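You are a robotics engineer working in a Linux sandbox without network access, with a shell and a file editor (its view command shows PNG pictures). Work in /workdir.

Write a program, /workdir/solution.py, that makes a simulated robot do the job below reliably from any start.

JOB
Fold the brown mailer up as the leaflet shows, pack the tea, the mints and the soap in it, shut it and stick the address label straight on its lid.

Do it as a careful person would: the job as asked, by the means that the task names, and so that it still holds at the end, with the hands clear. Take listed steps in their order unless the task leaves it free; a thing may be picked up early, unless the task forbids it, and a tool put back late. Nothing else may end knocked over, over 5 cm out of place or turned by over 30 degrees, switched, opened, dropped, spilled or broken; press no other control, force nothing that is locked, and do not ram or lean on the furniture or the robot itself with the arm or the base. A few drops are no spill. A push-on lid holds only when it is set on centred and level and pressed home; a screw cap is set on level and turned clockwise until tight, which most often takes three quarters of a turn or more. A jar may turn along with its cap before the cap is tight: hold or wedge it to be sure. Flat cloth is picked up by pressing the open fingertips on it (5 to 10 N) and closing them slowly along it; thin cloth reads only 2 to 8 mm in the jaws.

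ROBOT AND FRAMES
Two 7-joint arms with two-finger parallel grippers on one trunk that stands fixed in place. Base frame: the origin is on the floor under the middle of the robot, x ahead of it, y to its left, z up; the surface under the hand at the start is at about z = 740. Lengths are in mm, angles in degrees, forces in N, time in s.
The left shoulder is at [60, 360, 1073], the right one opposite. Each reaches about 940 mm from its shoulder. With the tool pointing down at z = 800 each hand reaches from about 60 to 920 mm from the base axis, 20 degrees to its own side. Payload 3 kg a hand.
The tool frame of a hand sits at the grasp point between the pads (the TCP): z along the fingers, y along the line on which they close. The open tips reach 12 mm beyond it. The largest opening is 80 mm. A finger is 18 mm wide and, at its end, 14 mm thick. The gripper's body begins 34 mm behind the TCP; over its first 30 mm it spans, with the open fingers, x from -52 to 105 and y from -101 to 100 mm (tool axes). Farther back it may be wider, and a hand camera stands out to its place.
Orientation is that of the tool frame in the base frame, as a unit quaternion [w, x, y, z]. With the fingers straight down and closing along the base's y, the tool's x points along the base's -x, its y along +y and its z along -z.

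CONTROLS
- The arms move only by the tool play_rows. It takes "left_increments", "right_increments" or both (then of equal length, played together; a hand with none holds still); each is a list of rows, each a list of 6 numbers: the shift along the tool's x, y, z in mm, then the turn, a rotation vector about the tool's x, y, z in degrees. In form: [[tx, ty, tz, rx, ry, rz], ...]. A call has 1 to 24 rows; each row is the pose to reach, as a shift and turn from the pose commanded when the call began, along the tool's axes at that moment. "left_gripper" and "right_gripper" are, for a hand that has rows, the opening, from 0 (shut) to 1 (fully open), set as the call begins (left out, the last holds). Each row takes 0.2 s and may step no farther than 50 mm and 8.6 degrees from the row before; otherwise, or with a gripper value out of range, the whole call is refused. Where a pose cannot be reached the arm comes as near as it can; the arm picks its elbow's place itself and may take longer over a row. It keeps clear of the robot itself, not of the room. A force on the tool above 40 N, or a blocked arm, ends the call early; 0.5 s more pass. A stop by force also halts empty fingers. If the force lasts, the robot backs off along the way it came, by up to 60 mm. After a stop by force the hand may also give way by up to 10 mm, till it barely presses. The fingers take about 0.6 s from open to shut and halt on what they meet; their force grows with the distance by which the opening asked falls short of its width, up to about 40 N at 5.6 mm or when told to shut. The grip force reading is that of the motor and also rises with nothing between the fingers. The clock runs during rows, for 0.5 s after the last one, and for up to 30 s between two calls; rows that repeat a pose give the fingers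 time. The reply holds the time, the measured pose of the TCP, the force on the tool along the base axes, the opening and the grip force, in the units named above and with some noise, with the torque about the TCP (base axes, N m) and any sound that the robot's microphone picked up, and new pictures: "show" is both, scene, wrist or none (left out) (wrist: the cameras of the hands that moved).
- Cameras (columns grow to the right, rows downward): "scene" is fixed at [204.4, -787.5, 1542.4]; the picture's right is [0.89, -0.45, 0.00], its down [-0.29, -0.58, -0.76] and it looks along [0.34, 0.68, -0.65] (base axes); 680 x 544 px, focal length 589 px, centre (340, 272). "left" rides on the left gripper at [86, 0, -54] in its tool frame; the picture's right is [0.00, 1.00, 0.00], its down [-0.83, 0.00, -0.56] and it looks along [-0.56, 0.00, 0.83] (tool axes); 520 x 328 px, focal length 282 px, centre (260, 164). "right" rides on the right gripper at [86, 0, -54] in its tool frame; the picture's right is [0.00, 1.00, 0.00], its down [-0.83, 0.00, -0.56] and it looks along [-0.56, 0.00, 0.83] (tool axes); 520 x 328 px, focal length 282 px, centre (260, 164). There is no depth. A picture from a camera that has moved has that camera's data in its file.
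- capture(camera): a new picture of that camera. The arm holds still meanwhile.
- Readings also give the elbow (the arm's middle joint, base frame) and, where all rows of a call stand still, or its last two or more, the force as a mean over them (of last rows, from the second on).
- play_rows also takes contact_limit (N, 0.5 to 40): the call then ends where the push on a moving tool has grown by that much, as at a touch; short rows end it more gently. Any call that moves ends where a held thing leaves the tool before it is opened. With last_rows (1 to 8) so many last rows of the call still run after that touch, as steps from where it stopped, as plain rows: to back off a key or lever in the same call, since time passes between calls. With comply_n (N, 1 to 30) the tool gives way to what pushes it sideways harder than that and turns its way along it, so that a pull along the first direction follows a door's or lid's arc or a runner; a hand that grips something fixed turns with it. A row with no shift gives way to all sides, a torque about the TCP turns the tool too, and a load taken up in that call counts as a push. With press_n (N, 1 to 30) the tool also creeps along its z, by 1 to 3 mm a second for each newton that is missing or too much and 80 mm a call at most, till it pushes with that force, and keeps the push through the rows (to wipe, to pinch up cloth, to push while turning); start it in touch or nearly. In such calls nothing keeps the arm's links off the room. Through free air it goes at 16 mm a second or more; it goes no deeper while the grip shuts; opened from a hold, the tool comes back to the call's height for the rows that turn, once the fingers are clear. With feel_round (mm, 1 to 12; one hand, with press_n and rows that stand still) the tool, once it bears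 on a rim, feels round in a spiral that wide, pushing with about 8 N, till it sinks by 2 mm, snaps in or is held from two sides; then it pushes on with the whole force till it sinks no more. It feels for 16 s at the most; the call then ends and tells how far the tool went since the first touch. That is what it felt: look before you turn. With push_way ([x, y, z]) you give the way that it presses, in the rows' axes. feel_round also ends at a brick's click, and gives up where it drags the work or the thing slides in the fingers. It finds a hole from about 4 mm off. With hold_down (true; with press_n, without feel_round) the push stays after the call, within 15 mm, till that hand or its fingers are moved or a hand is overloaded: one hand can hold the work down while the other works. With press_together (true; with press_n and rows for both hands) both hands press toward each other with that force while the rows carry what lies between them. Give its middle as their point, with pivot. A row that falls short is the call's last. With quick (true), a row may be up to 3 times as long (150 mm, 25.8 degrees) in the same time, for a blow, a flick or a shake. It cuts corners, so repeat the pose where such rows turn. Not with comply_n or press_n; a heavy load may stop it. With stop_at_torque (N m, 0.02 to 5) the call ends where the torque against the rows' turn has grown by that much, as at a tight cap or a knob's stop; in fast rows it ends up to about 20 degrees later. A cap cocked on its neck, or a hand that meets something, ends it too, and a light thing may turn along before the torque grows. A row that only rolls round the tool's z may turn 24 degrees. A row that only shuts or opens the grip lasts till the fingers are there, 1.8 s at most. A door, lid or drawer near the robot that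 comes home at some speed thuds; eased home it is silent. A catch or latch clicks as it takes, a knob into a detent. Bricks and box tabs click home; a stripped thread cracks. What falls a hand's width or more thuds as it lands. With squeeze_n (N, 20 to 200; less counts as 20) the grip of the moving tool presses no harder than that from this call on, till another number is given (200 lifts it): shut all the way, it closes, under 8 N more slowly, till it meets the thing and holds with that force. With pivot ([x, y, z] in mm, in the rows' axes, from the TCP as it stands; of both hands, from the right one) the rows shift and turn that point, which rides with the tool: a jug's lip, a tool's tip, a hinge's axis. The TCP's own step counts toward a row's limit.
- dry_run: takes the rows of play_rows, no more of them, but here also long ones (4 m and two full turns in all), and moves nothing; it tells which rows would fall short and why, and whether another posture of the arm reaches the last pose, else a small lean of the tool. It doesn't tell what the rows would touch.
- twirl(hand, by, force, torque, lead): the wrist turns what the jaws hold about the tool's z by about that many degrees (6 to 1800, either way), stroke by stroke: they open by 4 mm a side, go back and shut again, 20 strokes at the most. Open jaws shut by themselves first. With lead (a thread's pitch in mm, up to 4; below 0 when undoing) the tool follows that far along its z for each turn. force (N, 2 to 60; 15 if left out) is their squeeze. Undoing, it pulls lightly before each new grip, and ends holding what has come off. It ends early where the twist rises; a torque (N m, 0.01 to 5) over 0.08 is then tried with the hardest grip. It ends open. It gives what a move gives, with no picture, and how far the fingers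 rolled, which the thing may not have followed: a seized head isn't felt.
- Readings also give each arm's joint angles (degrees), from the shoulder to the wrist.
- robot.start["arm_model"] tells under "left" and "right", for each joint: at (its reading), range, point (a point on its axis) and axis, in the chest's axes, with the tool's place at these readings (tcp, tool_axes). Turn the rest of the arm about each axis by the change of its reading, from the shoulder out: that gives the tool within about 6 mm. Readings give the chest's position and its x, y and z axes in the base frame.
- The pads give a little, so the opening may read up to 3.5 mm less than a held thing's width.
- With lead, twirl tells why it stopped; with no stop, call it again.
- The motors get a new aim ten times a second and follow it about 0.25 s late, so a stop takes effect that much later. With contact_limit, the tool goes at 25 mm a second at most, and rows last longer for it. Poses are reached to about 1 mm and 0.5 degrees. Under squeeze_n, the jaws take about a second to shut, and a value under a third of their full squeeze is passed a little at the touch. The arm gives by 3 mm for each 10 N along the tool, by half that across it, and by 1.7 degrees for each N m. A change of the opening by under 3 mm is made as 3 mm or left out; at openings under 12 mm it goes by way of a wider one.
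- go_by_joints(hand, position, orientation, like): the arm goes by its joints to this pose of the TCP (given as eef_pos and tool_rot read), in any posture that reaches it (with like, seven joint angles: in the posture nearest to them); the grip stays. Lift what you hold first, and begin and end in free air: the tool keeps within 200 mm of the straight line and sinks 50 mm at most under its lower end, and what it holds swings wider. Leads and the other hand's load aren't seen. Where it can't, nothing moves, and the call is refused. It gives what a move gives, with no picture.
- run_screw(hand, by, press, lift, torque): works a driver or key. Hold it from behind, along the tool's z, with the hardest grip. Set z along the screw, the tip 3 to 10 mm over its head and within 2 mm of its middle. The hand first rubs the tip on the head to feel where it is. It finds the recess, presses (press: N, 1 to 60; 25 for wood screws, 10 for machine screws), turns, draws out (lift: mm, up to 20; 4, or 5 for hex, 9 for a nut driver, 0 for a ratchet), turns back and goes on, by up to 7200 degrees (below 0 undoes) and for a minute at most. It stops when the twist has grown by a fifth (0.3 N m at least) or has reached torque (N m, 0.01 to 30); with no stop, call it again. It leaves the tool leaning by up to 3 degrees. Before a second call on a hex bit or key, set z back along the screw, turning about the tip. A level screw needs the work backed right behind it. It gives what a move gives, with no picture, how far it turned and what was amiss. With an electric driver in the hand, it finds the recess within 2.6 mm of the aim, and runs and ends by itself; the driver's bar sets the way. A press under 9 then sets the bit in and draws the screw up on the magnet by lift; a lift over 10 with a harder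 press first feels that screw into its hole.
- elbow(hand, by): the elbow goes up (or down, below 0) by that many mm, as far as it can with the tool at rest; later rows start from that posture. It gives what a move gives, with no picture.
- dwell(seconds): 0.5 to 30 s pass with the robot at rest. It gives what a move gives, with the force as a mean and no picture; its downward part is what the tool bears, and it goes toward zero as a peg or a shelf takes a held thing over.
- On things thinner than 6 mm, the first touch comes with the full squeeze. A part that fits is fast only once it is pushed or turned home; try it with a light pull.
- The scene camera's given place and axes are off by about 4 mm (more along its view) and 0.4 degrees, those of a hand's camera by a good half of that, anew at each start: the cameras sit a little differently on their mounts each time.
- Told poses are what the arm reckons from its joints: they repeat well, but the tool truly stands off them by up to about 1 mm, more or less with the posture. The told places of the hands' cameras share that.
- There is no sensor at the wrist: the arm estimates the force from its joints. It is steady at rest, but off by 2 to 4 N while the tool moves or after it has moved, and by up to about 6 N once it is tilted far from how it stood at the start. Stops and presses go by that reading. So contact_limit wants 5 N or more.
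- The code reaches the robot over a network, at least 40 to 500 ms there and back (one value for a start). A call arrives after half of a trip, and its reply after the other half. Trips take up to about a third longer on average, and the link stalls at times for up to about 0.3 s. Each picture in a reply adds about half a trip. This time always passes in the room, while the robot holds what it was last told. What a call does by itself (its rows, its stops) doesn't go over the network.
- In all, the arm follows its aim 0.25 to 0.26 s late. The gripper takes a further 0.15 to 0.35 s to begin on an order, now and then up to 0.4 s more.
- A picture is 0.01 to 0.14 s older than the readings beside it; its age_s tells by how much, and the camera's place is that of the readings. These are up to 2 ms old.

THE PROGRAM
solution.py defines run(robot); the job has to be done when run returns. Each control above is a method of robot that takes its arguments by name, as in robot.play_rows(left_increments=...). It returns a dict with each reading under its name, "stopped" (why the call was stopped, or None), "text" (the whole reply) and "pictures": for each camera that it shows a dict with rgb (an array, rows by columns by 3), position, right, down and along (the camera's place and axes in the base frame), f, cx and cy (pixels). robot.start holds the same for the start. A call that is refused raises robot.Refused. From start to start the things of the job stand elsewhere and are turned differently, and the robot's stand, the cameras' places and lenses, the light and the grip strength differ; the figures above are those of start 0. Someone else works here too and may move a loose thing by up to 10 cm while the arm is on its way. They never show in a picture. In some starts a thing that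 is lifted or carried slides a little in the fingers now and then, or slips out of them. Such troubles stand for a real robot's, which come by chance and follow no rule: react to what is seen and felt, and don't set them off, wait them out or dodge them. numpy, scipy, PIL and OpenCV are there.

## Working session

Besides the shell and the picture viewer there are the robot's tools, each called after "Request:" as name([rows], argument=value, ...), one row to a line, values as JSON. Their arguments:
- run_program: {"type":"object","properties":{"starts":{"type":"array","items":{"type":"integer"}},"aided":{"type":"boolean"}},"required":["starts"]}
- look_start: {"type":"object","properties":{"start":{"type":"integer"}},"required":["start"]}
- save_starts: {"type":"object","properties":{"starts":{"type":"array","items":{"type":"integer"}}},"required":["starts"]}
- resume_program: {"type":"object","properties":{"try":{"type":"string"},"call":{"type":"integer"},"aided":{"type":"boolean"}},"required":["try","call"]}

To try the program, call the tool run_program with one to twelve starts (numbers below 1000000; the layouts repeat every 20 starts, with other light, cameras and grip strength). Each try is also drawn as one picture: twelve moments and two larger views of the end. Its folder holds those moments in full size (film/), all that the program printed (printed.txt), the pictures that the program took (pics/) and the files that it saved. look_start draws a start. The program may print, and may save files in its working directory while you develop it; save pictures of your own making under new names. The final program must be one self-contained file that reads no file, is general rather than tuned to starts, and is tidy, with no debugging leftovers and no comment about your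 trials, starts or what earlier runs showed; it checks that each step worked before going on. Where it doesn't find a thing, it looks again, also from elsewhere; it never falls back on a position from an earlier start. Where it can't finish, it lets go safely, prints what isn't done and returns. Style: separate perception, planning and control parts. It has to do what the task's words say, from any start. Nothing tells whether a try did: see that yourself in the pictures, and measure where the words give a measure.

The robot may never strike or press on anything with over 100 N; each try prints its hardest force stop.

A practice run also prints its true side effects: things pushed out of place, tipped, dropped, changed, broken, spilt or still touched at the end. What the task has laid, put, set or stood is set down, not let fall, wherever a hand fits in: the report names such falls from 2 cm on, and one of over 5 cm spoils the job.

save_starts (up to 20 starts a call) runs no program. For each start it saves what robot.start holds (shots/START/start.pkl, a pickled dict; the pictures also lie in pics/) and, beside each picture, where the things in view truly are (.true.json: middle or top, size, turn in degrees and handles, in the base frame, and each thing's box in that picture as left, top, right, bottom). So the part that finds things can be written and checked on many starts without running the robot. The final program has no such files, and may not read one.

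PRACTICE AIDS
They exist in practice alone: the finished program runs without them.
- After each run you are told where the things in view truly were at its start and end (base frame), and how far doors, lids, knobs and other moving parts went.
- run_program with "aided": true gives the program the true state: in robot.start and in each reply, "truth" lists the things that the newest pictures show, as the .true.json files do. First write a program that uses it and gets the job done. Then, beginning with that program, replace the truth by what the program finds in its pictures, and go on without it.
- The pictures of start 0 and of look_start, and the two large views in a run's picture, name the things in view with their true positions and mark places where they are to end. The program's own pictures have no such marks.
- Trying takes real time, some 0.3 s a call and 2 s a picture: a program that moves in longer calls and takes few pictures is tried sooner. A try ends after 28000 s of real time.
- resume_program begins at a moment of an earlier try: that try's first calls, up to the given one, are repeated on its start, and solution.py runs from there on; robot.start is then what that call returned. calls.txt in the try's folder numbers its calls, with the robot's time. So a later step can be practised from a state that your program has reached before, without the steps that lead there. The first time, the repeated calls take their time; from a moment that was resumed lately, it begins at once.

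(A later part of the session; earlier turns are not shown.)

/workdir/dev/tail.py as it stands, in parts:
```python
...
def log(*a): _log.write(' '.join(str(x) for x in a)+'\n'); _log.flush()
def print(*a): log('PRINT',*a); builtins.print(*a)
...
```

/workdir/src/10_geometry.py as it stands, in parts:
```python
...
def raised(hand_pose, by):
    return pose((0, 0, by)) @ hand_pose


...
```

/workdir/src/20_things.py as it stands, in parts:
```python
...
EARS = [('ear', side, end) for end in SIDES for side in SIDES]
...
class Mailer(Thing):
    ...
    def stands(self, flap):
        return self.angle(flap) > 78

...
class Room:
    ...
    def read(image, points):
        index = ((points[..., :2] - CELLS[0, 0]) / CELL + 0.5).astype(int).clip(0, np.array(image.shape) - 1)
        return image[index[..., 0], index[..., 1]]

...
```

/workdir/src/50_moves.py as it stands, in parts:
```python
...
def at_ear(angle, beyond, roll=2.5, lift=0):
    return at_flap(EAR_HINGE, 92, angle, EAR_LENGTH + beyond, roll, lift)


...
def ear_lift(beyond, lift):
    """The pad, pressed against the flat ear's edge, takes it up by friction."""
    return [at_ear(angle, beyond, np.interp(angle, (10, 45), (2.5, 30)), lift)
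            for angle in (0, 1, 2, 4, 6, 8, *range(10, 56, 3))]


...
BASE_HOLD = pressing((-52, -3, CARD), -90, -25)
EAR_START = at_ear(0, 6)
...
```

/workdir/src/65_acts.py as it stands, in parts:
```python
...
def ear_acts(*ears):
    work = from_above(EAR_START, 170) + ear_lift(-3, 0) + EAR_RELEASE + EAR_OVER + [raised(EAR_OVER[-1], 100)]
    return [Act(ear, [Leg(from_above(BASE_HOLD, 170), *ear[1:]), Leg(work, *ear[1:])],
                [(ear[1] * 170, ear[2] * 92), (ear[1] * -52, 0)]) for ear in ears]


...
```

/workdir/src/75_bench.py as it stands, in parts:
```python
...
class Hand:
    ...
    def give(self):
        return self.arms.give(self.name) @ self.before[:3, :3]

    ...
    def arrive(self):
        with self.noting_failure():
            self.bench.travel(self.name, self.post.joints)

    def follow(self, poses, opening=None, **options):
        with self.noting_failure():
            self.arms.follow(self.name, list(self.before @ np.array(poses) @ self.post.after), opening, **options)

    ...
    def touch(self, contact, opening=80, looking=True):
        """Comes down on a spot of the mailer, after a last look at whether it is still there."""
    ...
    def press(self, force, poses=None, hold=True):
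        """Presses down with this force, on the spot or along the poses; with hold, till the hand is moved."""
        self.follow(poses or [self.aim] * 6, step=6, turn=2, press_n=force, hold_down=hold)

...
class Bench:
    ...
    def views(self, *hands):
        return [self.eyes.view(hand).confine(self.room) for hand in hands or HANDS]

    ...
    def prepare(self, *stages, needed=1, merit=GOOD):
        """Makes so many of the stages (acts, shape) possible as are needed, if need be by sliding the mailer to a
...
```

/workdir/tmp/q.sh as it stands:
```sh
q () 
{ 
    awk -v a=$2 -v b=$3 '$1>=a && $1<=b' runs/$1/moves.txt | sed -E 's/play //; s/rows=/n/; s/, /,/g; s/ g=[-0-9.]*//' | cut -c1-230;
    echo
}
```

View /workdir/tmp/a.png

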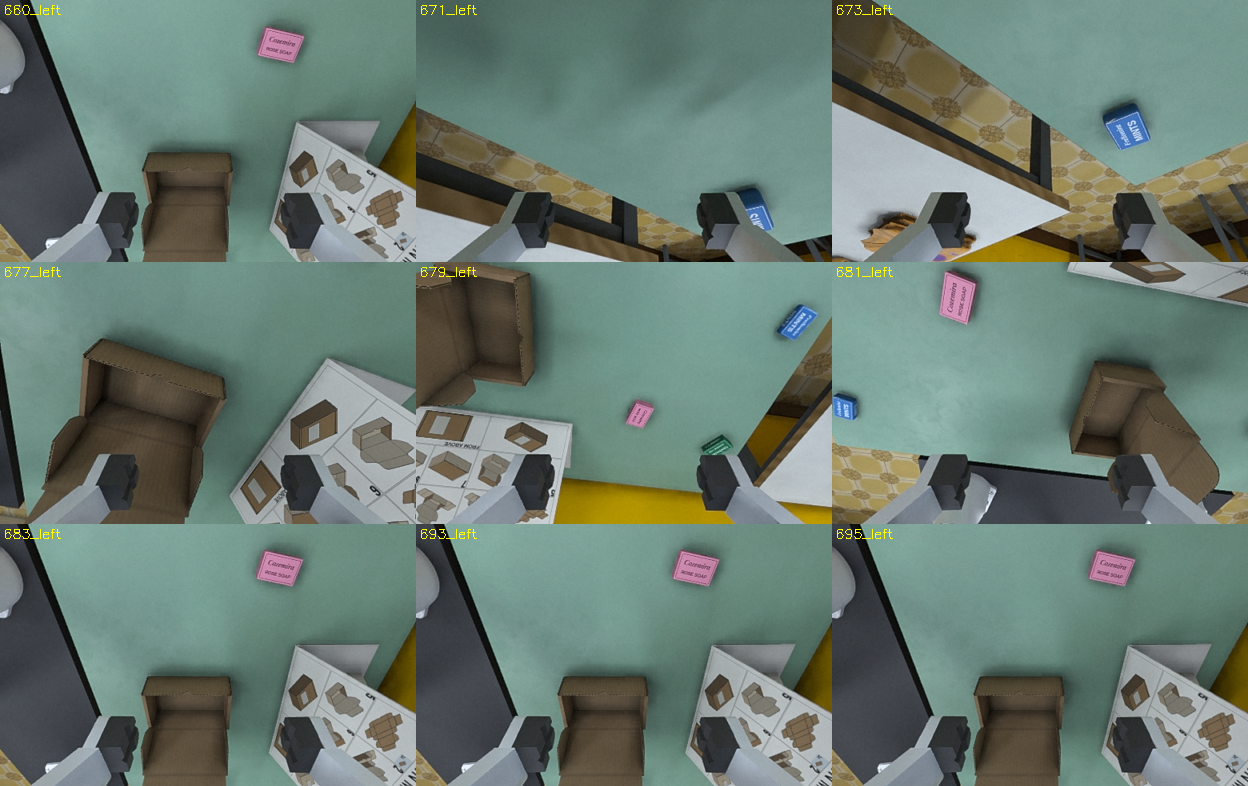

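```bash
cd /workdir; cat src/60_placement.py; sed -n 30,140p src/40_arm.py
```

```text
# ======================================================================================
# Planning: which arm does what, in which posture, and where the mailer has to be for it
# ======================================================================================

AS_IS, FLIP = np.eye(4), pose(axes=rot_z(180))
EITHER = (AS_IS, FLIP)
PARKED = vec(-3, -23, 0, 134, 0, 69, -93)
# A merit is the least of a plan's margins, in degrees for joints and in steps of 2 mm for distances.
GOOD, BEARABLE = 9, 3


class Leg:
    """A hand's path, mirrored to a side and an end; the hand may be turned in itself by any of the turns.

    The other hand rests at the end of the leg before, or leaves from there, during all of this one or the given
    share of it. A grip is the pose in the mailer's frame at which the hand carries it along.
    """

    def __init__(self, path, side=1, end=1, turns=(AS_IS,), leave=(), shared=1.0, grip=None, at_feeder=False, origin=AS_IS):
        few = path[:1]
        for hand_pose in path[1:]:
            if len(spaced(few[-1], [hand_pose], 25, 7)) > 1 or hand_pose is path[-1]:
                few.append(hand_pose)
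        work = few[:1] + spaced(few[0], few[1:], 50, 14)
        samples = np.unique(np.linspace(0, len(work) - 1, len(work) // 3 + 2).round().astype(int))
        self.path = np.array(work + spaced(work[-1], leave, 80, 14))
        self.checked = np.r_[samples, len(work):len(self.path)]
        self.rest, self.shared, self.at_feeder = len(samples) - 1, math.ceil(shared * len(samples)), at_feeder
        self.before = origin @ np.diag([side, end, 1.0, 1])
        self.carried = np.eye(4)[None] if grip is None else self.before @ self.path[self.checked] @ np.linalg.inv(grip)
        self.afters = [turn @ np.diag([1, side * end, 1.0, 1]) for turn in turns]


# A leg as planned: the hand, its first posture, and what stands before and after each of the leg's poses.
Post = namedtuple('Post', 'hand joints before after')
# Legs that the hands take in turn to work on a subject; spots of the mailer that have to lie on the table;
# who may begin; points that the mailer passes on the way.
Act = namedtuple('Act', 'subject legs spots hands sweep', defaults=((), HANDS, np.zeros((0, 3))))
Option = namedtuple('Option', 'merit posts balls')
Plan = namedtuple('Plan', 'merit act posts')


def hand_balls(poses):
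    return moved(poses, BALLS[ON_HAND, 1:4])


def arm_clearance(balls, room, feeder=True):
    """How clear an arm is of the room, the table and itself."""
    rest = balls[..., ~UPPER_ARM & ~ON_HAND, :], RADII[~UPPER_ARM & ~ON_HAND]
    own = ball_gaps(balls[..., NEAR_SHOULDER, :], balls[..., NEAR_WRIST, :], RADII[NEAR_SHOULDER], RADII[NEAR_WRIST])
    return np.min([(room.clearance(rest[0]) - rest[1]).min(-1), (rest[0][..., 2] - rest[1]).min(-1) - TABLE - 8,
                   (room.clearance(balls[..., ON_HAND, :], feeder) - RADII[ON_HAND]).min(-1),
                   2 * own.min((-1, -2)) - 8], 0)


def leg_options(leg, hand, frames, room, standing, spacing):
    """The ways to take a leg, best first, for each of the frames (a dict) that has any."""
    cases = [(key, after) for key in frames for after in leg.afters]
    paths = np.array([frames[key] @ leg.before @ leg.path @ after for key, after in cases])
    clear = (room.clearance(hand_balls(paths[:, leg.checked]), not leg.at_feeder) - RADII[ON_HAND]).min((1, 2))
    free = np.nonzero(clear > 2 * BEARABLE)[0]
    index, tracks, spare = joint_tracks(hand, paths[free], spacing)
    index, balls = free[index], arm_balls(hand, tracks[:, leg.checked])
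    merits = np.minimum(spare, arm_clearance(balls, room, not leg.at_feeder).min(1) / 2)
    for joints in (joints for name, joints in room.shunned if name == hand):
        merits = np.where(abs(tracks[:, 0] - joints).max(1) < 15, np.minimum(merits, BEARABLE + 1.5), merits)
    strain = abs(tracks[:, 0] - PARKED)[:, :6].max(1) / 60
    options = {}
    for i in np.argsort(strain - merits):
        key, after = cases[index[i]]
        if merits[i] > BEARABLE and len(options.get(key, ())) < 40:
            gaps = ball_gaps(balls[i][:, ON_LINKS], moved(frames[key] @ leg.carried, standing), RADII[ON_LINKS], 0)
            merit = min(merits[i], gaps.min(initial=99) / 2)
            post = Post(hand, tracks[i, 0], leg.before, after)
            options.setdefault(key, []).append(Option(merit - strain[i] / 4, [post], balls[i]))
    return options


def chained(earlier, later, leg):
    """Each later option after the earlier one that suits it best. The hands themselves miss each other by their paths."""
    result = []
    for option in later:
        best = Option(BEARABLE, None, None)
        for before in earlier:
            if min(before.merit, option.merit) > best.merit:
                gaps = ball_gaps(option.balls[:leg.shared], before.balls[:, None])[..., ~np.outer(ON_HAND, ON_HAND)]
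                merit = min(before.merit, option.merit, gaps.min() / 2)
                if merit > best.merit:
                    best = Option(merit, before.posts + option.posts, option.balls[leg.rest:])
        result += [best] if best.posts else []
    return sorted(result, key=lambda option: -option.merit)


def best_plans(acts, shape, frames, room, spacing=20):
    """The best plan for each of the frames at which one of the acts can be done on a mailer of that shape."""
    outline = shape.outline_points(45) if shape else np.zeros((0, 3))
    plans = {}
    for act in acts:
        for first in act.hands:
            hands = [first, OTHER[first]] * len(act.legs)
            left = {key: frame for key, frame in frames.items() if plans.get(key, (0,))[0] < 2 * GOOD
                    and all(room.inland(moved(frame, (*spot, 0))) > 8 for spot in act.spots)}
            options = []
            for leg, hand in reversed(list(zip(act.legs, hands))):
                options.insert(0, leg_options(leg, hand, left, room, outline[outline[:, 2] > 30], spacing) if left else {})
                left = {key: left[key] for key in options[0]}
            for key in left:
                chain = [Option(99, [], arm_balls(OTHER[first], PARKED[None]))]
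                for i, leg in enumerate(act.legs):
                    chain = chained(chain, options[i][key], leg)
                if chain and chain[0].merit > plans.get(key, (0,))[0]:
                    plans[key] = Plan(chain[0].merit, act, chain[0].posts)
    return plans


def best_plan(acts, shape, frame, room):
    return best_plans(acts, shape, {0: frame}, room, 6).get(0)


def points_passed(plan, frame):
    """Centres and radii of balls that cover what the hands and the mailer pass through."""
    balls = [hand_balls(frame @ post.before @ leg.path @ post.after) for leg, post in zip(plan.act.legs, plan.posts)]
    return (np.vstack([np.vstack(balls).reshape(-1, 3), moved(frame, plan.act.sweep)]),
            np.r_[np.tile(RADII[ON_HAND], sum(map(len, balls))), np.zeros(len(plan.act.sweep))])


def free_places(name, taken, mailer, room):
    """Places for an item clear of the points taken and of the other things, the most out of the way first."""
    place = room.items[name].place
    spots = lifted(CELLS[::6, ::6].reshape(-1, 2), TABLE + CARD)
    outline = lifted(moved(mailer.frame, mailer.outline_points())[:, :2], TABLE)
    spare = np.min([room.inland(spots) - 50, room.clearance(spots) - 65,
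                    *[ball_gaps(spots, points, np.zeros(len(spots)), gap).min(1, initial=99)
                      for points, gap in ((taken, 72), (outline, 110))],
                    *[box_distance(spots, item.place, ITEM_SIZES[other]) - 65
                      for other, item in room.items.items() if other != name]], 0)
    worth = abs(spots[:, 1]) + 3 * np.minimum(spare, 25) - 0.4 * np.linalg.norm(spots[:, :2] - place[:2], axis=1)
    return [vec(*spots[i, :2], place[2]) for i in np.argsort(-worth) if spare[i] > 0]


def way_between(hand, start, goal, other_joints, room, mailer_points, hanging=0):
    """Postures in a row from start to goal that keep the arm and what hangs from it clear, or None."""
    other = arm_balls(OTHER[hand], other_joints)
    shares = np.linspace(0, 1, 13)[:, None]
    middle = (start + goal) / 2
    vias = np.r_[[middle, PARKED], middle + np.random.default_rng(0).normal((0, -15, 0, 0, 0, 0, 0), 22, (250, 7))]
    vias = vias.clip(JOINT_LOW + 5, JOINT_HIGH - 5)
    best = (-15, None)
    for via in sorted(vias, key=lambda via: np.linalg.norm(via - middle)):
        track = np.r_[start + shares * (via - start), via + shares[1:] * (goal - via)]
        balls = arm_balls(hand, track)
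        load = link_frames(track)[:, 7, None, :, 3] * (1, 1 if hand == 'right' else -1, 1)
        balls, radii = np.concatenate([balls, load], 1), np.r_[RADII, hanging]
        clear = np.min([arm_clearance(balls[:, :-1], room), room.clearance(load[:, 0]) - hanging,
                        ball_gaps(balls, other, radii).min((1, 2)), (balls[..., 2] - radii).min(1) - TABLE - 25,
                        ball_gaps(balls, mailer_points, radii, 0).min((1, 2), initial=99)], 0)
        rising = 4 * np.arange(len(track))
        wanted = np.minimum(np.minimum(clear[0] + rising, clear[-1] + rising[::-1]) - 4, 35)
        best = max(best, ((clear - wanted).min(), [goal] if np.allclose(via, middle) else [via, goal]), key=lambda way: way[0])
        if best[0] >= 0:
            break
    return best[1]


class Floor:
    """The places to which the mailer, shaped as it is, can be slid, and the routes there."""

    AXES = np.arange(220, 781, 20.0), np.arange(-320, 401, 20.0), np.arange(-180, 180, 5.0)

    def __init__(self, mailer, room):
        self.start = mailer.place
        self.places = np.stack(np.meshgrid(*self.AXES, indexing='ij'), -1).reshape(-1, 3)
        outline = mailer.outline_points(40)
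        free = room.clearance(lifted(CELLS.reshape(-1, 2), TABLE + CARD)).reshape(CELLS.shape[:2])
        shifts = lifted(self.places[::len(self.AXES[2]), :2], 0)[:, None]
        self.margins = np.stack([np.minimum(room.read(free, points).min(1), room.inland(points.mean(1)) / 2 - 20)
                                 for yaw in self.AXES[2] for points in [shifts + outline @ rot_z(yaw).T]], 1).ravel()
        toll = 1 + (np.maximum(25 - self.margins, 0) / 6) ** 2 + 200 * (self.margins < 0)
        nodes = np.arange(len(self.places)).reshape([len(axis) for axis in self.AXES])
        padded = np.pad(np.pad(nodes, ((1, 1), (1, 1), (0, 0)), 'edge'), ((0, 0), (0, 0), (1, 1)), 'wrap')
        steps = np.array(list(itertools.product((-1, 0, 1), repeat=3)))
        neighbours = np.lib.stride_tricks.sliding_window_view(padded, (3, 3, 3)).reshape(-1, len(steps))
        weights = toll[neighbours] * np.linalg.norm(steps * (20, 20, 14), axis=1)
        graph = sparse.csr_matrix((weights.ravel(), neighbours.ravel(), np.arange(0, weights.size + 1, len(steps))))
        self.costs, self.came_from = sparse.csgraph.dijkstra(graph, indices=self.nearest(self.start), return_predecessors=True)

    def nearest(self, place):
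        return int(np.linalg.norm(np.c_[self.places[:, :2] - place[:2], wrapped(self.places[:, 2] - place[2])], axis=1).argmin())

    def route(self, goal):
        nodes = [self.nearest(goal)]
        while self.came_from[nodes[-1]] >= 0:
            nodes.append(self.came_from[nodes[-1]])
        places = np.vstack([self.start, self.places[nodes[-2:0:-1]], goal])
        places[:, 2] = np.unwrap(places[:, 2], period=360)
        places[1:-1] = (places[:-2] + places[1:-1] + places[2:]) / 3
        return list(places)

    def best_for(self, stages, needed, room):
        """The place that suits so many of the stages (acts, shape) as are needed, and as many later ones as it can."""
        usable = (self.margins > 12) & (self.costs < 4000) & (self.places[:, 2] % 10 == 0)
        usable &= (self.places[:, 0] + self.places[:, 1]) % 40 == 0
        nodes = sorted(np.nonzero(usable)[0], key=lambda node: self.costs[node])
        scores = {}
        for batch in np.split(nodes, [500, 1500, 3500]):
            merits = dict.fromkeys(batch, math.inf)
            for acts, shape in stages[:needed]:
                plans = best_plans(acts, shape, {node: frame_of(self.places[node]) for node in merits}, room)
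                merits = {node: min(merits[node], plan.merit) for node, plan in plans.items()}
            scores.update({node: self.costs[node] + 150 * max(14 - merit, 0) for node, merit in merits.items()})
            if sum(merit > GOOD for merit in merits.values()) > 20:
                break
        if not scores:
            return self.best_for(stages, needed - 1, room) if needed > 1 else None
        frames = {node: frame_of(self.places[node]) for node in sorted(scores, key=scores.get)[:300]}
        for acts, shape in stages[needed:]:
            plans = best_plans(acts, shape, frames, room)
            for node in frames:
                scores[node] += 50 * max(12 - plans[node].merit, 0) if node in plans else 600
        return self.places[min(frames, key=scores.get)]
def link_frames(joints):
    """Frames (3 x 4) of the right arm's links and tool, for any stack of postures."""
    angles = [*np.moveaxis(np.radians(JOINT_SIGN * joints + JOINT_ZERO), -1, 0)[..., None], math.radians(TOOL_TURN)]
    frames = np.empty((*joints.shape[:-1], 8, 3, 4))
    x, y, z, origin = *np.eye(3), ARM_FOOT
    for i, (length, offset, twist) in enumerate(LINKS):
        if twist:
            y, z = twist * z, -twist * y
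        origin = origin + length * x + offset * z
        c, s = np.cos(angles[i]), np.sin(angles[i])
        x, y = c * x + s * y, c * y - s * x
        for column, values in enumerate((x, y, z, origin)):
            frames[..., i, :, column] = values
    return frames


def as_right(hand, poses):
    return poses if hand == 'right' else MIRROR @ poses @ MIRROR


def tool_pose(hand, joints):
    return as_right(hand, np.vstack([link_frames(joints)[7], (0, 0, 0, 1)]))


def arm_balls(hand, joints):
    frames = link_frames(joints)[..., BALLS[:, 0].astype(int), :, :]
    centres = np.einsum('...bij,bj->...bi', frames, lifted(BALLS[:, 1:4], 1))
    return centres if hand == 'right' else centres * (1, -1, 1)


def ball_gaps(balls_a, balls_b, radii_a=RADII, radii_b=RADII):
    squares = (balls_a ** 2).sum(-1)[..., None] + (balls_b ** 2).sum(-1)[..., None, :]
    return np.sqrt(abs(squares - 2 * balls_a @ balls_b.swapaxes(-1, -2))) - radii_a[:, None] - radii_b


def postures_at(goals, spacing):
    """The right arm's postures at the tool's poses, for a row of angles of its last joint: (pose index, joints)."""
    def dot(a, b):
        return (a * b).sum(-1, keepdims=True)

    def shoulder_from_wrist(elbow):
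        return 82.5 - 82.5 * np.cos(elbow) - 316 * np.sin(elbow), 82.5 * np.sin(elbow) - 316 * np.cos(elbow) - 384

    last = np.arange(JOINT_LOW[6] + spacing / 2, JOINT_HIGH[6], spacing) + JOINT_ZERO[6]
    q7, wrist_way, shoulder_way = np.array(list(itertools.product(np.radians(last), SIDES, SIDES))).T[..., None]
    tool_x, tool_y, tool_z, point = np.moveaxis(goals[:, None, :3], -1, 0)
    turn = q7 + math.radians(TOOL_TURN)
    x6, y6 = np.cos(turn) * tool_x - np.sin(turn) * tool_y, -tool_z
    reach = SHOULDER - point + 207 * tool_z + 88 * x6
    elbows = np.radians(np.linspace(-178, -28, 300))
    q4 = np.interp(np.sqrt(dot(reach, reach)), np.hypot(*shoulder_from_wrist(elbows)), elbows, np.nan, np.nan)
    across, along = shoulder_from_wrist(q4)
    share = along / np.hypot(dot(reach, x6), dot(reach, y6))
    q6 = np.arctan2(dot(reach, x6), dot(reach, y6)) + wrist_way * np.arccos(np.where(abs(share) <= 1, share, np.nan))
    x5, y4 = np.cos(q6) * x6 - np.sin(q6) * y6, np.sin(q6) * x6 + np.cos(q6) * y6
    x4 = (reach - along * y4) / across
    q5 = np.arctan2(-dot(x5, np.cross(x4, y4)), dot(x5, x4))
    x3, z3 = np.cos(q4) * x4 - np.sin(q4) * y4, np.sin(q4) * x4 + np.cos(q4) * y4
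    q1 = np.arctan2(shoulder_way * z3[..., 1:2], shoulder_way * z3[..., :1])
    q2 = shoulder_way * np.arccos(z3[..., 2:].clip(-1, 1))
    q3 = np.arctan2(shoulder_way * np.cross(z3, x3)[..., 2:], -shoulder_way * x3[..., 2:])
    angles = np.degrees(np.concatenate(np.broadcast_arrays(q1, q2, q3, q4, q5, q6, q7), -1))
    joints = JOINT_LOW + (JOINT_SIGN * (angles - JOINT_ZERO) - JOINT_LOW) % 360
    valid = (joints < JOINT_HIGH).all(-1)
    return np.nonzero(valid)[0], joints[valid]


def followed(joints, goals):
    """The postures that the right arm takes for nearby poses: it moves its joints as little as it can."""
    for _ in range(2):
        frames = link_frames(joints)
        tool, axes = frames[:, 7], frames[:, :7, :, 2] * JOINT_SIGN[:, None]
        miss = np.c_[(goals[:, :3, 3] - tool[..., 3]) / 1000, np.cross(tool[..., :3], goals[:, :3, :3], axis=1).sum(2) / 2]
        effect = np.concatenate([np.cross(axes, tool[:, None, :, 3] - frames[:, :7, :, 3]) / 1000, axes], 2)
        change = effect @ np.linalg.solve(effect.swapaxes(1, 2) @ effect + 1e-6 * np.eye(6), miss[..., None])
        joints = joints + np.degrees(change[..., 0])
    return joints


def strokes_between(start, goal):
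    """Postures on the straight way to the goal, so near each other that the robot keeps to that way."""
    tool = link_frames(np.linspace(start, goal, 9))[:, 7, :, 3]
    bulge = np.linalg.norm(tool - np.linspace(tool[0], tool[-1], 9), axis=1).max()
    sag = tool[[0, -1], 2].min() - tool[:, 2].min()
    if bulge < 100 and sag < 25 and (abs(goal - start) < (70, 70, 70, 70, 110, 110, 220)).all():
        return [goal]
    return strokes_between(start, (start + goal) / 2) + strokes_between((start + goal) / 2, goal)


def joint_tracks(hand, paths, spacing):
    """The ways in which an arm can follow each of the paths: (path index, joints along it, degrees to spare)."""
    paths = as_right(hand, paths)
    index, joints = postures_at(paths[:, 0], spacing)
    tracks = np.repeat(joints[:, None], paths.shape[1], 1)
    spare, alive = np.full(len(index), 25.0), np.arange(len(index))
    for k in range(paths.shape[1]):
        before = tracks[alive, max(k - 1, 0)]
        tracks[alive, k] = joints = followed(before, paths[index[alive], k])
        margins = np.minimum(joints - JOINT_LOW, JOINT_HIGH - joints)
        # Postures are less certain where the upper arm stands upright, and where the elbow is nearly straight.
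        margins[:, (0, 2)] *= (abs(joints[:, 1:2]) / 30).clip(0.4, 1)
        stretch = 0.75 * (joints[:, 3] - JOINT_LOW[3])
        spare[alive] = np.c_[margins, stretch, 40 - 1.2 * abs(joints - before), spare[alive]].min(1)
        alive = alive[spare[alive] > 1]
    return index[alive], tracks[alive], spare[alive]
```

View /workdir/runs/077_start42/pics/000_scene.png

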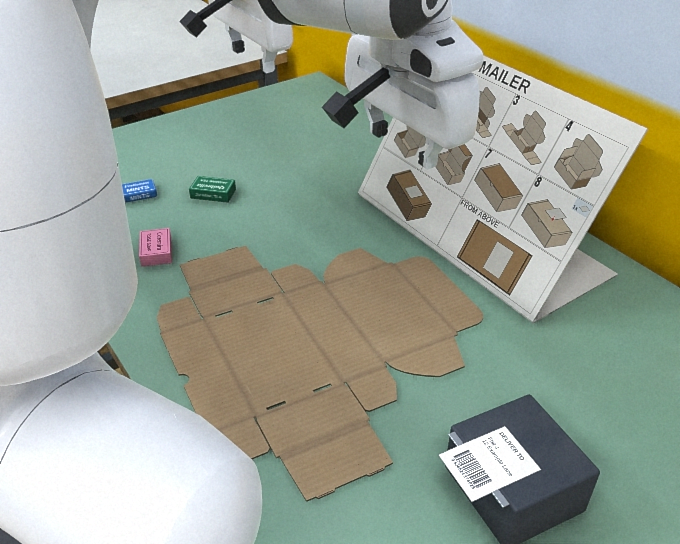

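```bash
cd /workdir; . tmp/q.sh; f(){ q $1 $2 $3 | sed -E 's/ oF=\[[^]]*\]//; s/ q=\[[^]]*\]//' | cut -c1-150; }; f 077_start59 405 412; f 077_start59 463 490; ./sec 077_start46 fold_ear 130 | grep -B3 -A3 PRINT;  ./sec 077_start44 fold_ear 130 | grep -B4 -A4 PRINT; ./mont 077_start49 "" 3 0.8 -8:-2
```

```text
405 l n3 p=[479.1,628.0,799.8] F=[0.7,0.9,-1.1] w=69.6 | 
407 l n9 p=[480.5,627.0,760.3] F=[2.0,0.6,-0.2] w=69.6 | 
408 l n4 p=[480.4,627.0,760.4] F=[2.0,0.8,0.1] w=47.6 | 
409 l n5 p=[480.1,627.3,839.4] F=[1.4,0.3,-2.6] w=10.8 | 
410 l n3 p=[480.2,627.2,839.2] F=[1.7,0.3,-2.4] w=23.0 | 
411 l n4 p=[476.0,615.5,897.1] F=[3.1,-1.1,-2.4] w=23.0 | 
412 l n4 p=[475.5,615.5,969.5] F=[3.1,-0.5,-1.9] w=23.0 | 

463 go_b r n0 p=[517.2,-520.6,1067.9] F=[0.7,-1.2,0.0] w=79.6 | 
464 go_b r n0 p=[459.3,-407.3,899.9] F=[0.5,-0.9,1.5] w=79.6 | 
465 r n2 p=[439.2,-408.2,859.9] F=[0.4,-0.4,0.7] w=29.6 | 
468 r n7 p=[461.3,-408.2,832.3] F=[1.3,-1.5,1.2] w=29.6 | 
469 r n4 p=[460.9,-407.8,832.4] F=[0.7,-2.8,0.3] w=0.0 | 
470 r n22 p=[482.1,-409.0,949.7] F=[-0.3,-0.7,0.5] w=0.0 | 
471 go_b r n0 p=[532.9,-498.1,1067.6] F=[0.5,-1.3,0.6] w=0.0 | 
472 go_b r n0 p=[488.1,-382.3,1128.8] F=[1.5,-0.2,0.7] w=0.0 | 
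477 go_b r n0 p=[516.6,-522.1,1067.6] F=[1.4,-1.1,0.1] w=0.0 | 
478 go_b r n0 p=[458.8,-407.2,900.1] F=[0.6,-1.8,0.1] w=0.0 | 
479 r n2 p=[439.6,-407.0,860.0] F=[1.3,-1.6,0.2] w=30.0 | 
482 r n7 p=[462.9,-409.1,832.0] F=[1.4,-1.1,-0.3] w=30.0 | 
483 r n4 p=[464.5,-409.3,835.4] F=[5.7,-2.9,10.1] w=3.0 | label@503,-409,825,-92
484 r n22 p=[483.9,-409.2,949.8] F=[1.5,-1.5,0.1] w=0.2 | label@506,-409,913,-92
485 go_b r n0 p=[529.0,-499.6,1070.2] F=[-0.2,-1.8,-0.3] w=0.2 | label@542,-515,1032,-106
486 go_b r n0 p=[488.1,-383.5,1128.8] F=[0.9,-0.1,-0.4] w=0.2 | label@488,-383,1086,-90
489 go_b r n0 p=[585.7,-267.9,944.7] F=[0.9,-1.8,0.1] w=0.2 | label@594,-267,902,-54
490 go_b r n0 p=[518.5,-114.5,890.5] F=[0.6,-0.5,0.2] w=0.2 | label@523,-98,850,-25

 #70 look [ 442.2 174.8 -116.4] base err [ 1.2 -0.2 0.5] yaw -0.4 rbe=92/?
== fold_ear #70 t=159
 #79 go_by_joints stopped (left hand): the held thing left the tool
PRINT fold 2 of the ears: stopped (left hand): the held thing left the tool
 #86 look [ 442. 175.1 -116.4] base err [1. 0.1 0.5] yaw -0.4 
== fold_ear #86 t=197
 slide #86 left merit 25 [ 442. 175.1 -116.4] -> [460. 180. -90.]
 plan ('ear', -1, 1) lr [560.6 80. 170. ] merit 19
 #114 look [560.4 80.3 169.9] base err [-1.6 -0.7 -0.5] yaw -0.1 lbe=93/?
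== fold_ear #114 t=289
 plan ('ear', 1, 1) lr [560.4 80.3 169.9] merit 25
PRINT fold 1 of the ears: the ear keeps slipping off the pad
 #174 look [561.5 81.3 170. ] base err [-0.5 -0.7 -0.5] yaw -0.0 rbe=-0/?
== fold_ear #174 t=415
 plan ('ear', 1, 1) lr [561.5 81.3 170. ] merit 25
 #216 look [562.5 81.2 170.2] base err [-0.5 -0.8 -0.5] yaw 0.2 rbe=95/?
```

View /workdir/tmp/a.png

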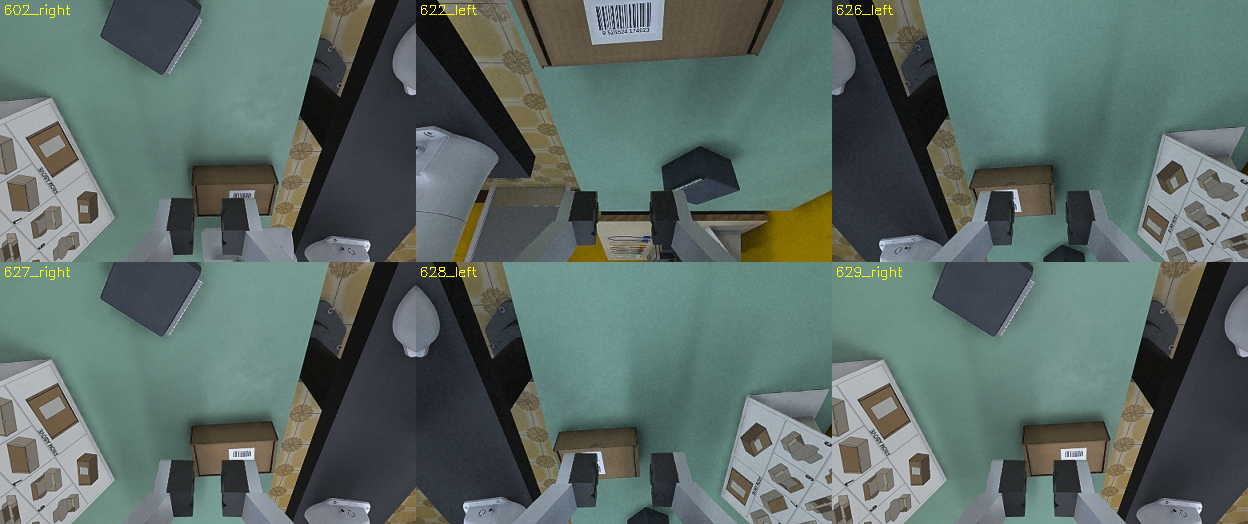

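```bash
cd /workdir; . tmp/q.sh; f(){ q $1 $2 $3 | sed -E 's/ oF=\[[^]]*\]//' | cut -c1-150; }; f 077_start44 124 141;  f 077_start44 200 211; f 077_start46 75 80; python - <<'E'
import glob,re
# tries per ear: captures between touch and fold
for r in sorted(glob.glob('/workdir/runs/07[47]_start*')):
    L=open(r+'/log.txt').read(); ns=[(m.group(1),int(m.group(2))) for m in re.finditer(r'== (\w+) #(\d+)',L)]
    M=[l.split() for l in open(r+'/moves.txt')]
    out=[]
    for (a,n),(b,m) in zip(ns,ns[1:]):
        if a=='fold_ear': out.append(sum(1 for l in M if n<int(l[0])<=m and l[3]=='rows=22'))
    print(r[-11:],out)
E
```

```text
124 go_b r n0 p=[458.9,-113.2,872.9] F=[-1.3,-1.9,-0.7] w=80.1 q=[-26,27,62,130,-43,61,-20] | 
125 go_b r n0 p=[422.5,11.9,924.3] F=[1.0,-2.3,-0.1] w=80.1 q=[-32,40,81,130,-54,56,3] | 
126 r n7 p=[420.8,11.4,757.0] F=[0.8,-2.6,-0.4] w=80.1 q=[-14,53,55,126,-74,44,14] | 
127 r n4 p=[421.0,11.8,753.9] F=[0.4,-3.5,6.4] w=79.8 q=[-13,54,54,125,-74,44,14] | 
128 r n8 p=[428.8,10.3,753.9] F=[-0.8,-2.0,4.0] w=80.1 q=[-13,54,54,124,-74,44,12] | 
129 r n2 p=[429.5,10.1,753.9] F=[-4.6,-1.2,2.7] w=80.1 q=[-14,54,54,124,-74,44,12] | 
130 r n22 p=[442.0,7.8,814.4] F=[-0.9,-2.1,-0.2] w=80.1 q=[-6,37,53,131,-93,49,38] | 
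131 r n4 p=[409.9,13.4,776.5] F=[-0.6,0.0,0.1] w=80.1 q=[-4,42,52,131,-94,49,40] | 
133 r n4 p=[420.5,12.0,757.3] F=[0.0,-0.3,-0.1] w=80.1 q=[-13,52,54,126,-73,43,14] | 
134 r n4 p=[421.1,11.2,754.0] F=[0.5,-2.9,5.2] w=79.8 q=[-13,52,53,125,-73,43,13] | 
135 r n8 p=[428.3,10.2,754.0] F=[-2.4,-0.9,1.5] w=80.1 q=[-13,53,54,124,-74,43,12] | 
136 r n2 p=[430.3,9.5,754.0] F=[-3.1,-1.0,2.6] w=80.1 q=[-13,53,54,124,-74,43,12] | 
137 r n22 p=[441.4,7.9,814.5] F=[-1.4,-0.8,-1.9] w=80.1 q=[-6,36,53,131,-93,49,37] | 
138 r n4 p=[409.6,13.3,776.5] F=[-1.4,-1.6,-0.2] w=80.1 q=[-3,41,50,131,-94,48,40] | 
140 r n4 p=[420.7,12.0,757.3] F=[-0.1,-2.2,-1.5] w=80.1 q=[-13,52,54,126,-73,43,14] | 
141 r n4 p=[421.2,11.3,754.1] F=[0.2,-1.3,5.7] w=79.8 q=[-12,52,53,125,-73,43,13] | 

200 r n4 p=[422.8,12.4,757.6] F=[-0.4,0.2,-0.1] w=80.1 q=[-13,53,54,125,-74,44,13] | 
201 r n4 p=[423.2,12.7,754.1] F=[-0.8,-3.8,6.1] w=79.8 q=[-13,53,54,125,-74,44,13] | 
202 r n8 p=[430.7,10.6,754.0] F=[-0.8,-2.2,4.1] w=80.1 q=[-13,53,54,124,-73,44,12] | 
203 r n3 p=[432.5,10.2,754.0] F=[-5.1,-3.8,2.0] w=80.1 q=[-13,53,54,124,-73,44,12] | 
204 r n22 p=[443.7,8.7,814.1] F=[-2.5,-2.0,-1.6] w=80.1 q=[-5,36,52,131,-93,48,37] | rbe=52.4
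205 r n4 p=[412.3,14.0,777.1] F=[-0.9,-1.9,1.2] w=80.1 q=[-3,42,51,131,-94,48,40] | rbe=22.8
207 r n24 p=[530.7,-6.4,766.8] F=[-0.3,-3.0,0.1] w=80.1 q=[-14,56,52,113,-67,47,-2] | rbe=167.3
208 r n15 p=[476.8,2.1,901.9] F=[1.1,-2.1,-0.8] w=80.1 q=[-27,40,71,124,-54,53,-3] | rbe=91.3
209 l n4 p=[611.8,72.5,916.1] F=[0.4,0.7,0.6] w=80.1 q=[-43,60,74,113,-45,47,-52] | 
210 go_b l n0 p=[570.7,159.5,853.6] F=[-0.6,-0.5,0.1] w=80.1 q=[-32,38,54,119,-32,52,-63] | 
211 go_b l n0 p=[561.0,267.7,899.9] F=[0.5,-0.1,-1.6] w=80.1 q=[-22,18,36,124,-22,58,-73] | 

76 l n9 p=[409.9,448.5,759.8] F=[0.1,-1.5,0.5] w=69.9 q=[73,59,-65,148,76,50,90] | 
77 l n4 p=[410.0,448.4,759.9] F=[0.0,-2.0,1.1] w=47.6 q=[73,59,-65,148,76,50,90] | 
78 l n5 p=[408.9,448.5,870.5] F=[-1.2,-0.9,0.0] w=47.6 q=[88,56,-89,153,60,60,96] | soap@405,451,861,149
79 go_b l n0 p=[398.4,537.1,855.0] F=[-0.1,1.5,-0.9] w=25.1 q=[70,41,-86,154,65,44,55] | soap@397,522,750,130
80 l n3 p=[399.2,533.6,856.4] F=[1.4,-0.9,1.0] w=36.8 q=[71,41,-86,154,65,45,55] | 

074_start23 [1, 1, 2, 2]
074_start25 [2, 1, 1, 1]
074_start27 [2, 1, 2, 1]
074_start28 [1, 1, 2, 2]
074_start31 [1, 1, 1, 1]
074_start34 [1, 5, 1, 1, 1]
074_start37 [1, 1, 2, 1]
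074_start39 [1, 1, 1, 1]
077_start40 [1, 2, 1, 1]
077_start41 [1, 1, 1, 1]
077_start42 [1, 2, 1, 2]
077_start44 [1, 1, 1, 5, 3]
077_start46 [1, 1, 0, 1, 1]
077_start49 [1, 1, 1, 1]
077_start50 [1, 1, 1, 1]
077_start52 [1, 1, 1, 2]
077_start54 [1, 1, 1, 3]
077_start59 [1, 1, 1, 1]
```

```bash
cd /workdir; cat > tmp/x1.py <<'E'
def experiment(bench):
    mailer = bench.mailer
    flat = [ear for ear in EARS if not mailer.stands(ear)]
    ear, holder, worker = bench.prepare((ear_acts(*flat), mailer))
    holder.touch(BASE_HOLD)
    holder.press(25)
    worker.arrive()
    for pre,dl in ((5.5,0.5),(7,0.5),(5.5,1.5),(8,0.5),(7,1.5),(5.5,-0.5)):
        worker.follow([raised(EAR_START, 20), raised(EAR_START, 4)], 80, step=30)
        worker.follow([raised(EAR_START, -2)], step=1.5)
        lift = worker.give[2] - 2.3; g0=worker.give
        worker.follow([at_ear(0, 6, lift=lift), at_ear(0, -2, lift=lift)], step=1.5)
        g1=worker.give
        beyond = np.clip(worker.give[0] - pre, -9, 2)
        worker.follow([at_ear(0, beyond, lift=lift)], step=1.5)
        g2=worker.give
        rows=ear_lift(beyond, lift + dl)
        worker.follow(rows[:3]); g3=worker.give
        worker.follow(rows[3:6]); g4=worker.give
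        bench.views(worker.name)
        log('X',pre,dl,'lift %.1f beyond %.1f'%(lift,beyond),g0,g1,g2,g3,g4,bench.arms.robot.T.get('right back ear',{}).get('now'))
        worker.follow([at_ear(8,9)])
E
./dv 077_start44 114 x=tmp/x1.py
```

```text
(no output)
```

Request:
resume_program(try="077_start44", call=114, aided=true)

```text
start 44: the program ran to its end; ended at 387 s after 61 calls; force stops 0; side effects: wo box is still touched; wo box left side is still touched; picture: runs/078_start44/film.png
truly, at the start (base frame, mm): brown mailer middle [549.0, -10.0, 741.0], turned -137.0 degrees; tea middle [660.0, 342.0, 750.0], turned -41.0 degrees; brown mailer inside top [551.0, -13.0, 743.0], turned -137.0 degrees; mints middle [424.0, 374.0, 749.0], turned 11.0 degrees; soap middle [526.0, 270.0, 750.0], turned -29.0 degrees; address label middle [464.0, -291.0, 815.0], turned -110.0 degrees; brown mailer back wall middle [612.0, -80.0, 741.0], turned to -0.0 degrees (shut 90.0, open 0.0); brown mailer right back ear middle [517.0, -165.0, 741.0], turned to 0.0 degrees (shut 90.0, open 0.0); brown mailer right outer wall middle [448.0, -102.0, 741.0], turned to 0.0 degrees (shut 90.0, open 0.0); brown mailer lid middle [675.0, -148.0, 741.0], turned to -0.0 degrees (shut 90.0, open 0.0); brown mailer right lid wing middle [590.0, -227.0, 741.0], turned to 0.0 degrees (shut 90.0, open 0.0); brown mailer right wall top middle [422.0, -126.0, 741.0], turned to 0.0 degrees (shut 90.0, open 0.0); brown mailer front wall middle [485.0, 59.0, 741.0], turned to 0.0 degrees (shut 90.0, open 0.0); brown mailer left back ear middle [705.0, 7.0, 741.0], turned to 0.0 degrees (shut 90.0, open 0.0); brown mailer right inner wall middle [396.0, -150.0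, 741.0], turned to 0.0 degrees (shut 90.0, open 0.0); label feeder middle [502.0, -305.0, 777.0], turned -110.0 degrees
truly, at the end (base frame, mm): brown mailer middle [564.0, 80.0, 741.0], turned 170.0 degrees; brown mailer inside top [564.0, 76.0, 743.0], turned 170.0 degrees; address label middle [464.0, -291.0, 815.0], turned -110.0 degrees; brown mailer right back ear middle [423.0, 11.0, 742.0], turned to 0.2 degrees (shut 90.0, open 0.0); brown mailer left outer wall middle [698.0, 57.0, 742.0], turned to 0.0 degrees (shut 90.0, open 0.0); brown mailer right outer wall middle [430.0, 104.0, 742.0], turned to 0.0 degrees (shut 90.0, open 0.0); brown mailer right lid wing middle [418.0, -84.0, 742.0], turned to 0.0 degrees (shut 90.0, open 0.0); brown mailer right wall top middle [395.0, 110.0, 742.0], turned to -0.0 degrees (shut 90.0, open 0.0); brown mailer left back ear middle [646.0, -28.0, 769.0], turned to 91.4 degrees (shut 90.0, open 0.0); brown mailer back wall middle [548.0, -12.0, 742.0], turned to 0.0 degrees (shut 90.0, open 0.0); brown mailer front wall middle [580.0, 173.0, 742.0], turned to 0.0 degrees (shut 90.0, open 0.0); brown mailer left wall top middle [734.0, 51.0, 742.0], turned to -0.0 degrees (shut 90.0, open 0.0); brown mailer right inner wall middle [360.0, 116.0, 742.0], turned to 0.0 degrees (shut 90.0, open 0.0); brown mailer left inner wall middle [768.0, 45.0, 742.0], turned to -0.0 degrees (shut 90.0, open 0.0); brown mailer lid middle [533.0, -103.0, 742.0], turned to -0.0 degrees (shut 90.0, open 0.0); brown mailer left lid wing middle [647.0, -124.0, 742.0], turned to 0.0 degrees (shut 90.0, open 0.0)
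truly, parts that move: brown mailer back wall turns from 90 (shut) to 0 (open) degrees: -0 at the start, -0 to -0 on the way, 0 at the end; brown mailer right back ear turns from 90 (shut) to 0 (open) degrees: 0 at the start, 0 to 7.7 on the way, 0.2 at the end; brown mailer right outer wall turns from 90 (shut) to 0 (open) degrees: 0 at the start, 0 to 0 on the way, 0 at the end; brown mailer lid turns from 90 (shut) to 0 (open) degrees: -0 at the start, -0 to -0 on the way, -0 at the end; brown mailer right lid wing turns from 90 (shut) to 0 (open) degrees: 0 at the start, 0 to 0 on the way, 0 at the end; brown mailer right wall top turns from 90 (shut) to 0 (open) degrees: 0 at the start, 0 to 0 on the way, -0 at the end; brown mailer front wall turns from 90 (shut) to 0 (open) degrees: 0 at the start, 0 to 0 on the way, 0 at the end; brown mailer left back ear turns from 90 (shut) to 0 (open) degrees: 0 at the start, 0 to 167.3 on the way, 91.4 at the end
```

```bash
cd /workdir; grep "^X" runs/078*/log.txt; . tmp/q.sh; f(){ q $1 $2 $3 | sed -E 's/ oF=\[[^]]*\]//; s/ q=\[[^]]*\]//' | cut -c1-150; }; f 078_start44 126 142
```

```text
X 5.5 0.5 lift 0.1 beyond -5.0 [-0.6  1.1  2.4] [0.5 1.2 0.6] [2.9 1.  0.2] [ 2.4  0.9 -1. ] [ 2.4  1.1 -1. ] 6.4
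X 7 0.5 lift -0.1 beyond -7.0 [-0.3  0.6  2.2] [0.  0.8 0.7] [4.2 0.9 0.2] [ 2.9  1.2 -1.5] [ 2.6  1.4 -0.9] 6.3
X 5.5 1.5 lift -0.0 beyond -4.9 [-0.7  1.2  2.3] [0.6 1.1 0.5] [0.9 1.4 0.3] [ 0.9  1.2 -0.4] [ 0.7  1.5 -0.7] 7.7
X 8 0.5 lift -0.0 beyond -8.3 [-0.4  0.3  2.3] [-0.3  1.2  0.3] [4.  0.9 0. ] [ 3.2  1.2 -1.4] [ 3.1  1.1 -1.3] 5.9
X 7 1.5 lift 0.1 beyond -6.3 [-0.8  1.3  2.4] [0.7 1.  0.3] [1.4 1.1 0.2] [ 1.2  1.2 -1.7] [ 1.1  1.3 -1.8] 7.1
X 5.5 -0.5 lift -0.3 beyond -4.3 [-0.3  0.8  2. ] [1.2 0.8 0.7] [0.4 1.1 0.7] [-0.3  1.6 -0.4] [-0.1  1.1 -0.3] 0.2
126 r n7 p=[422.3,10.9,757.2] F=[0.5,-0.3,1.0] w=80.1 | 
127 r n4 p=[422.5,10.4,754.3] F=[0.4,-3.9,6.9] w=79.8 | 
128 r n8 p=[429.3,9.1,754.6] F=[-3.2,-0.7,2.0] w=80.1 | 
129 r n3 p=[429.9,9.2,754.2] F=[-8.3,-1.1,3.5] w=80.1 | 
130 r n3 p=[430.4,9.2,755.3] F=[-7.6,-2.4,-0.4] w=80.1 | rbe=1.0
131 r n3 p=[430.7,8.9,760.8] F=[-6.8,-0.7,-0.1] w=80.1 | rbe=6.4
133 r n1 p=[420.1,11.0,763.0] F=[0.7,-0.4,0.0] w=80.1 | rbe=0.3
134 r n2 p=[422.5,10.2,757.4] F=[0.0,-1.8,-0.3] w=80.1 | 
135 r n4 p=[422.3,10.9,754.1] F=[-2.2,-3.2,5.5] w=80.1 | 
136 r n8 p=[429.8,9.4,754.5] F=[-0.7,-1.1,3.1] w=80.1 | 
137 r n4 p=[430.6,9.1,754.0] F=[-10.0,0.9,3.2] w=80.1 | 
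138 r n3 p=[431.8,8.6,754.6] F=[-8.0,-2.6,-1.1] w=80.1 | mailer@564,81,741,170 rbe=0.6
139 r n3 p=[432.3,8.3,760.5] F=[-10.0,-2.2,-1.0] w=80.1 | rbe=6.4
141 r n1 p=[419.8,10.8,762.7] F=[-0.6,-1.1,-0.2] w=80.1 | rbe=0.4
142 r n2 p=[422.3,11.0,757.8] F=[0.6,-0.8,-0.7] w=80.1 | 
```

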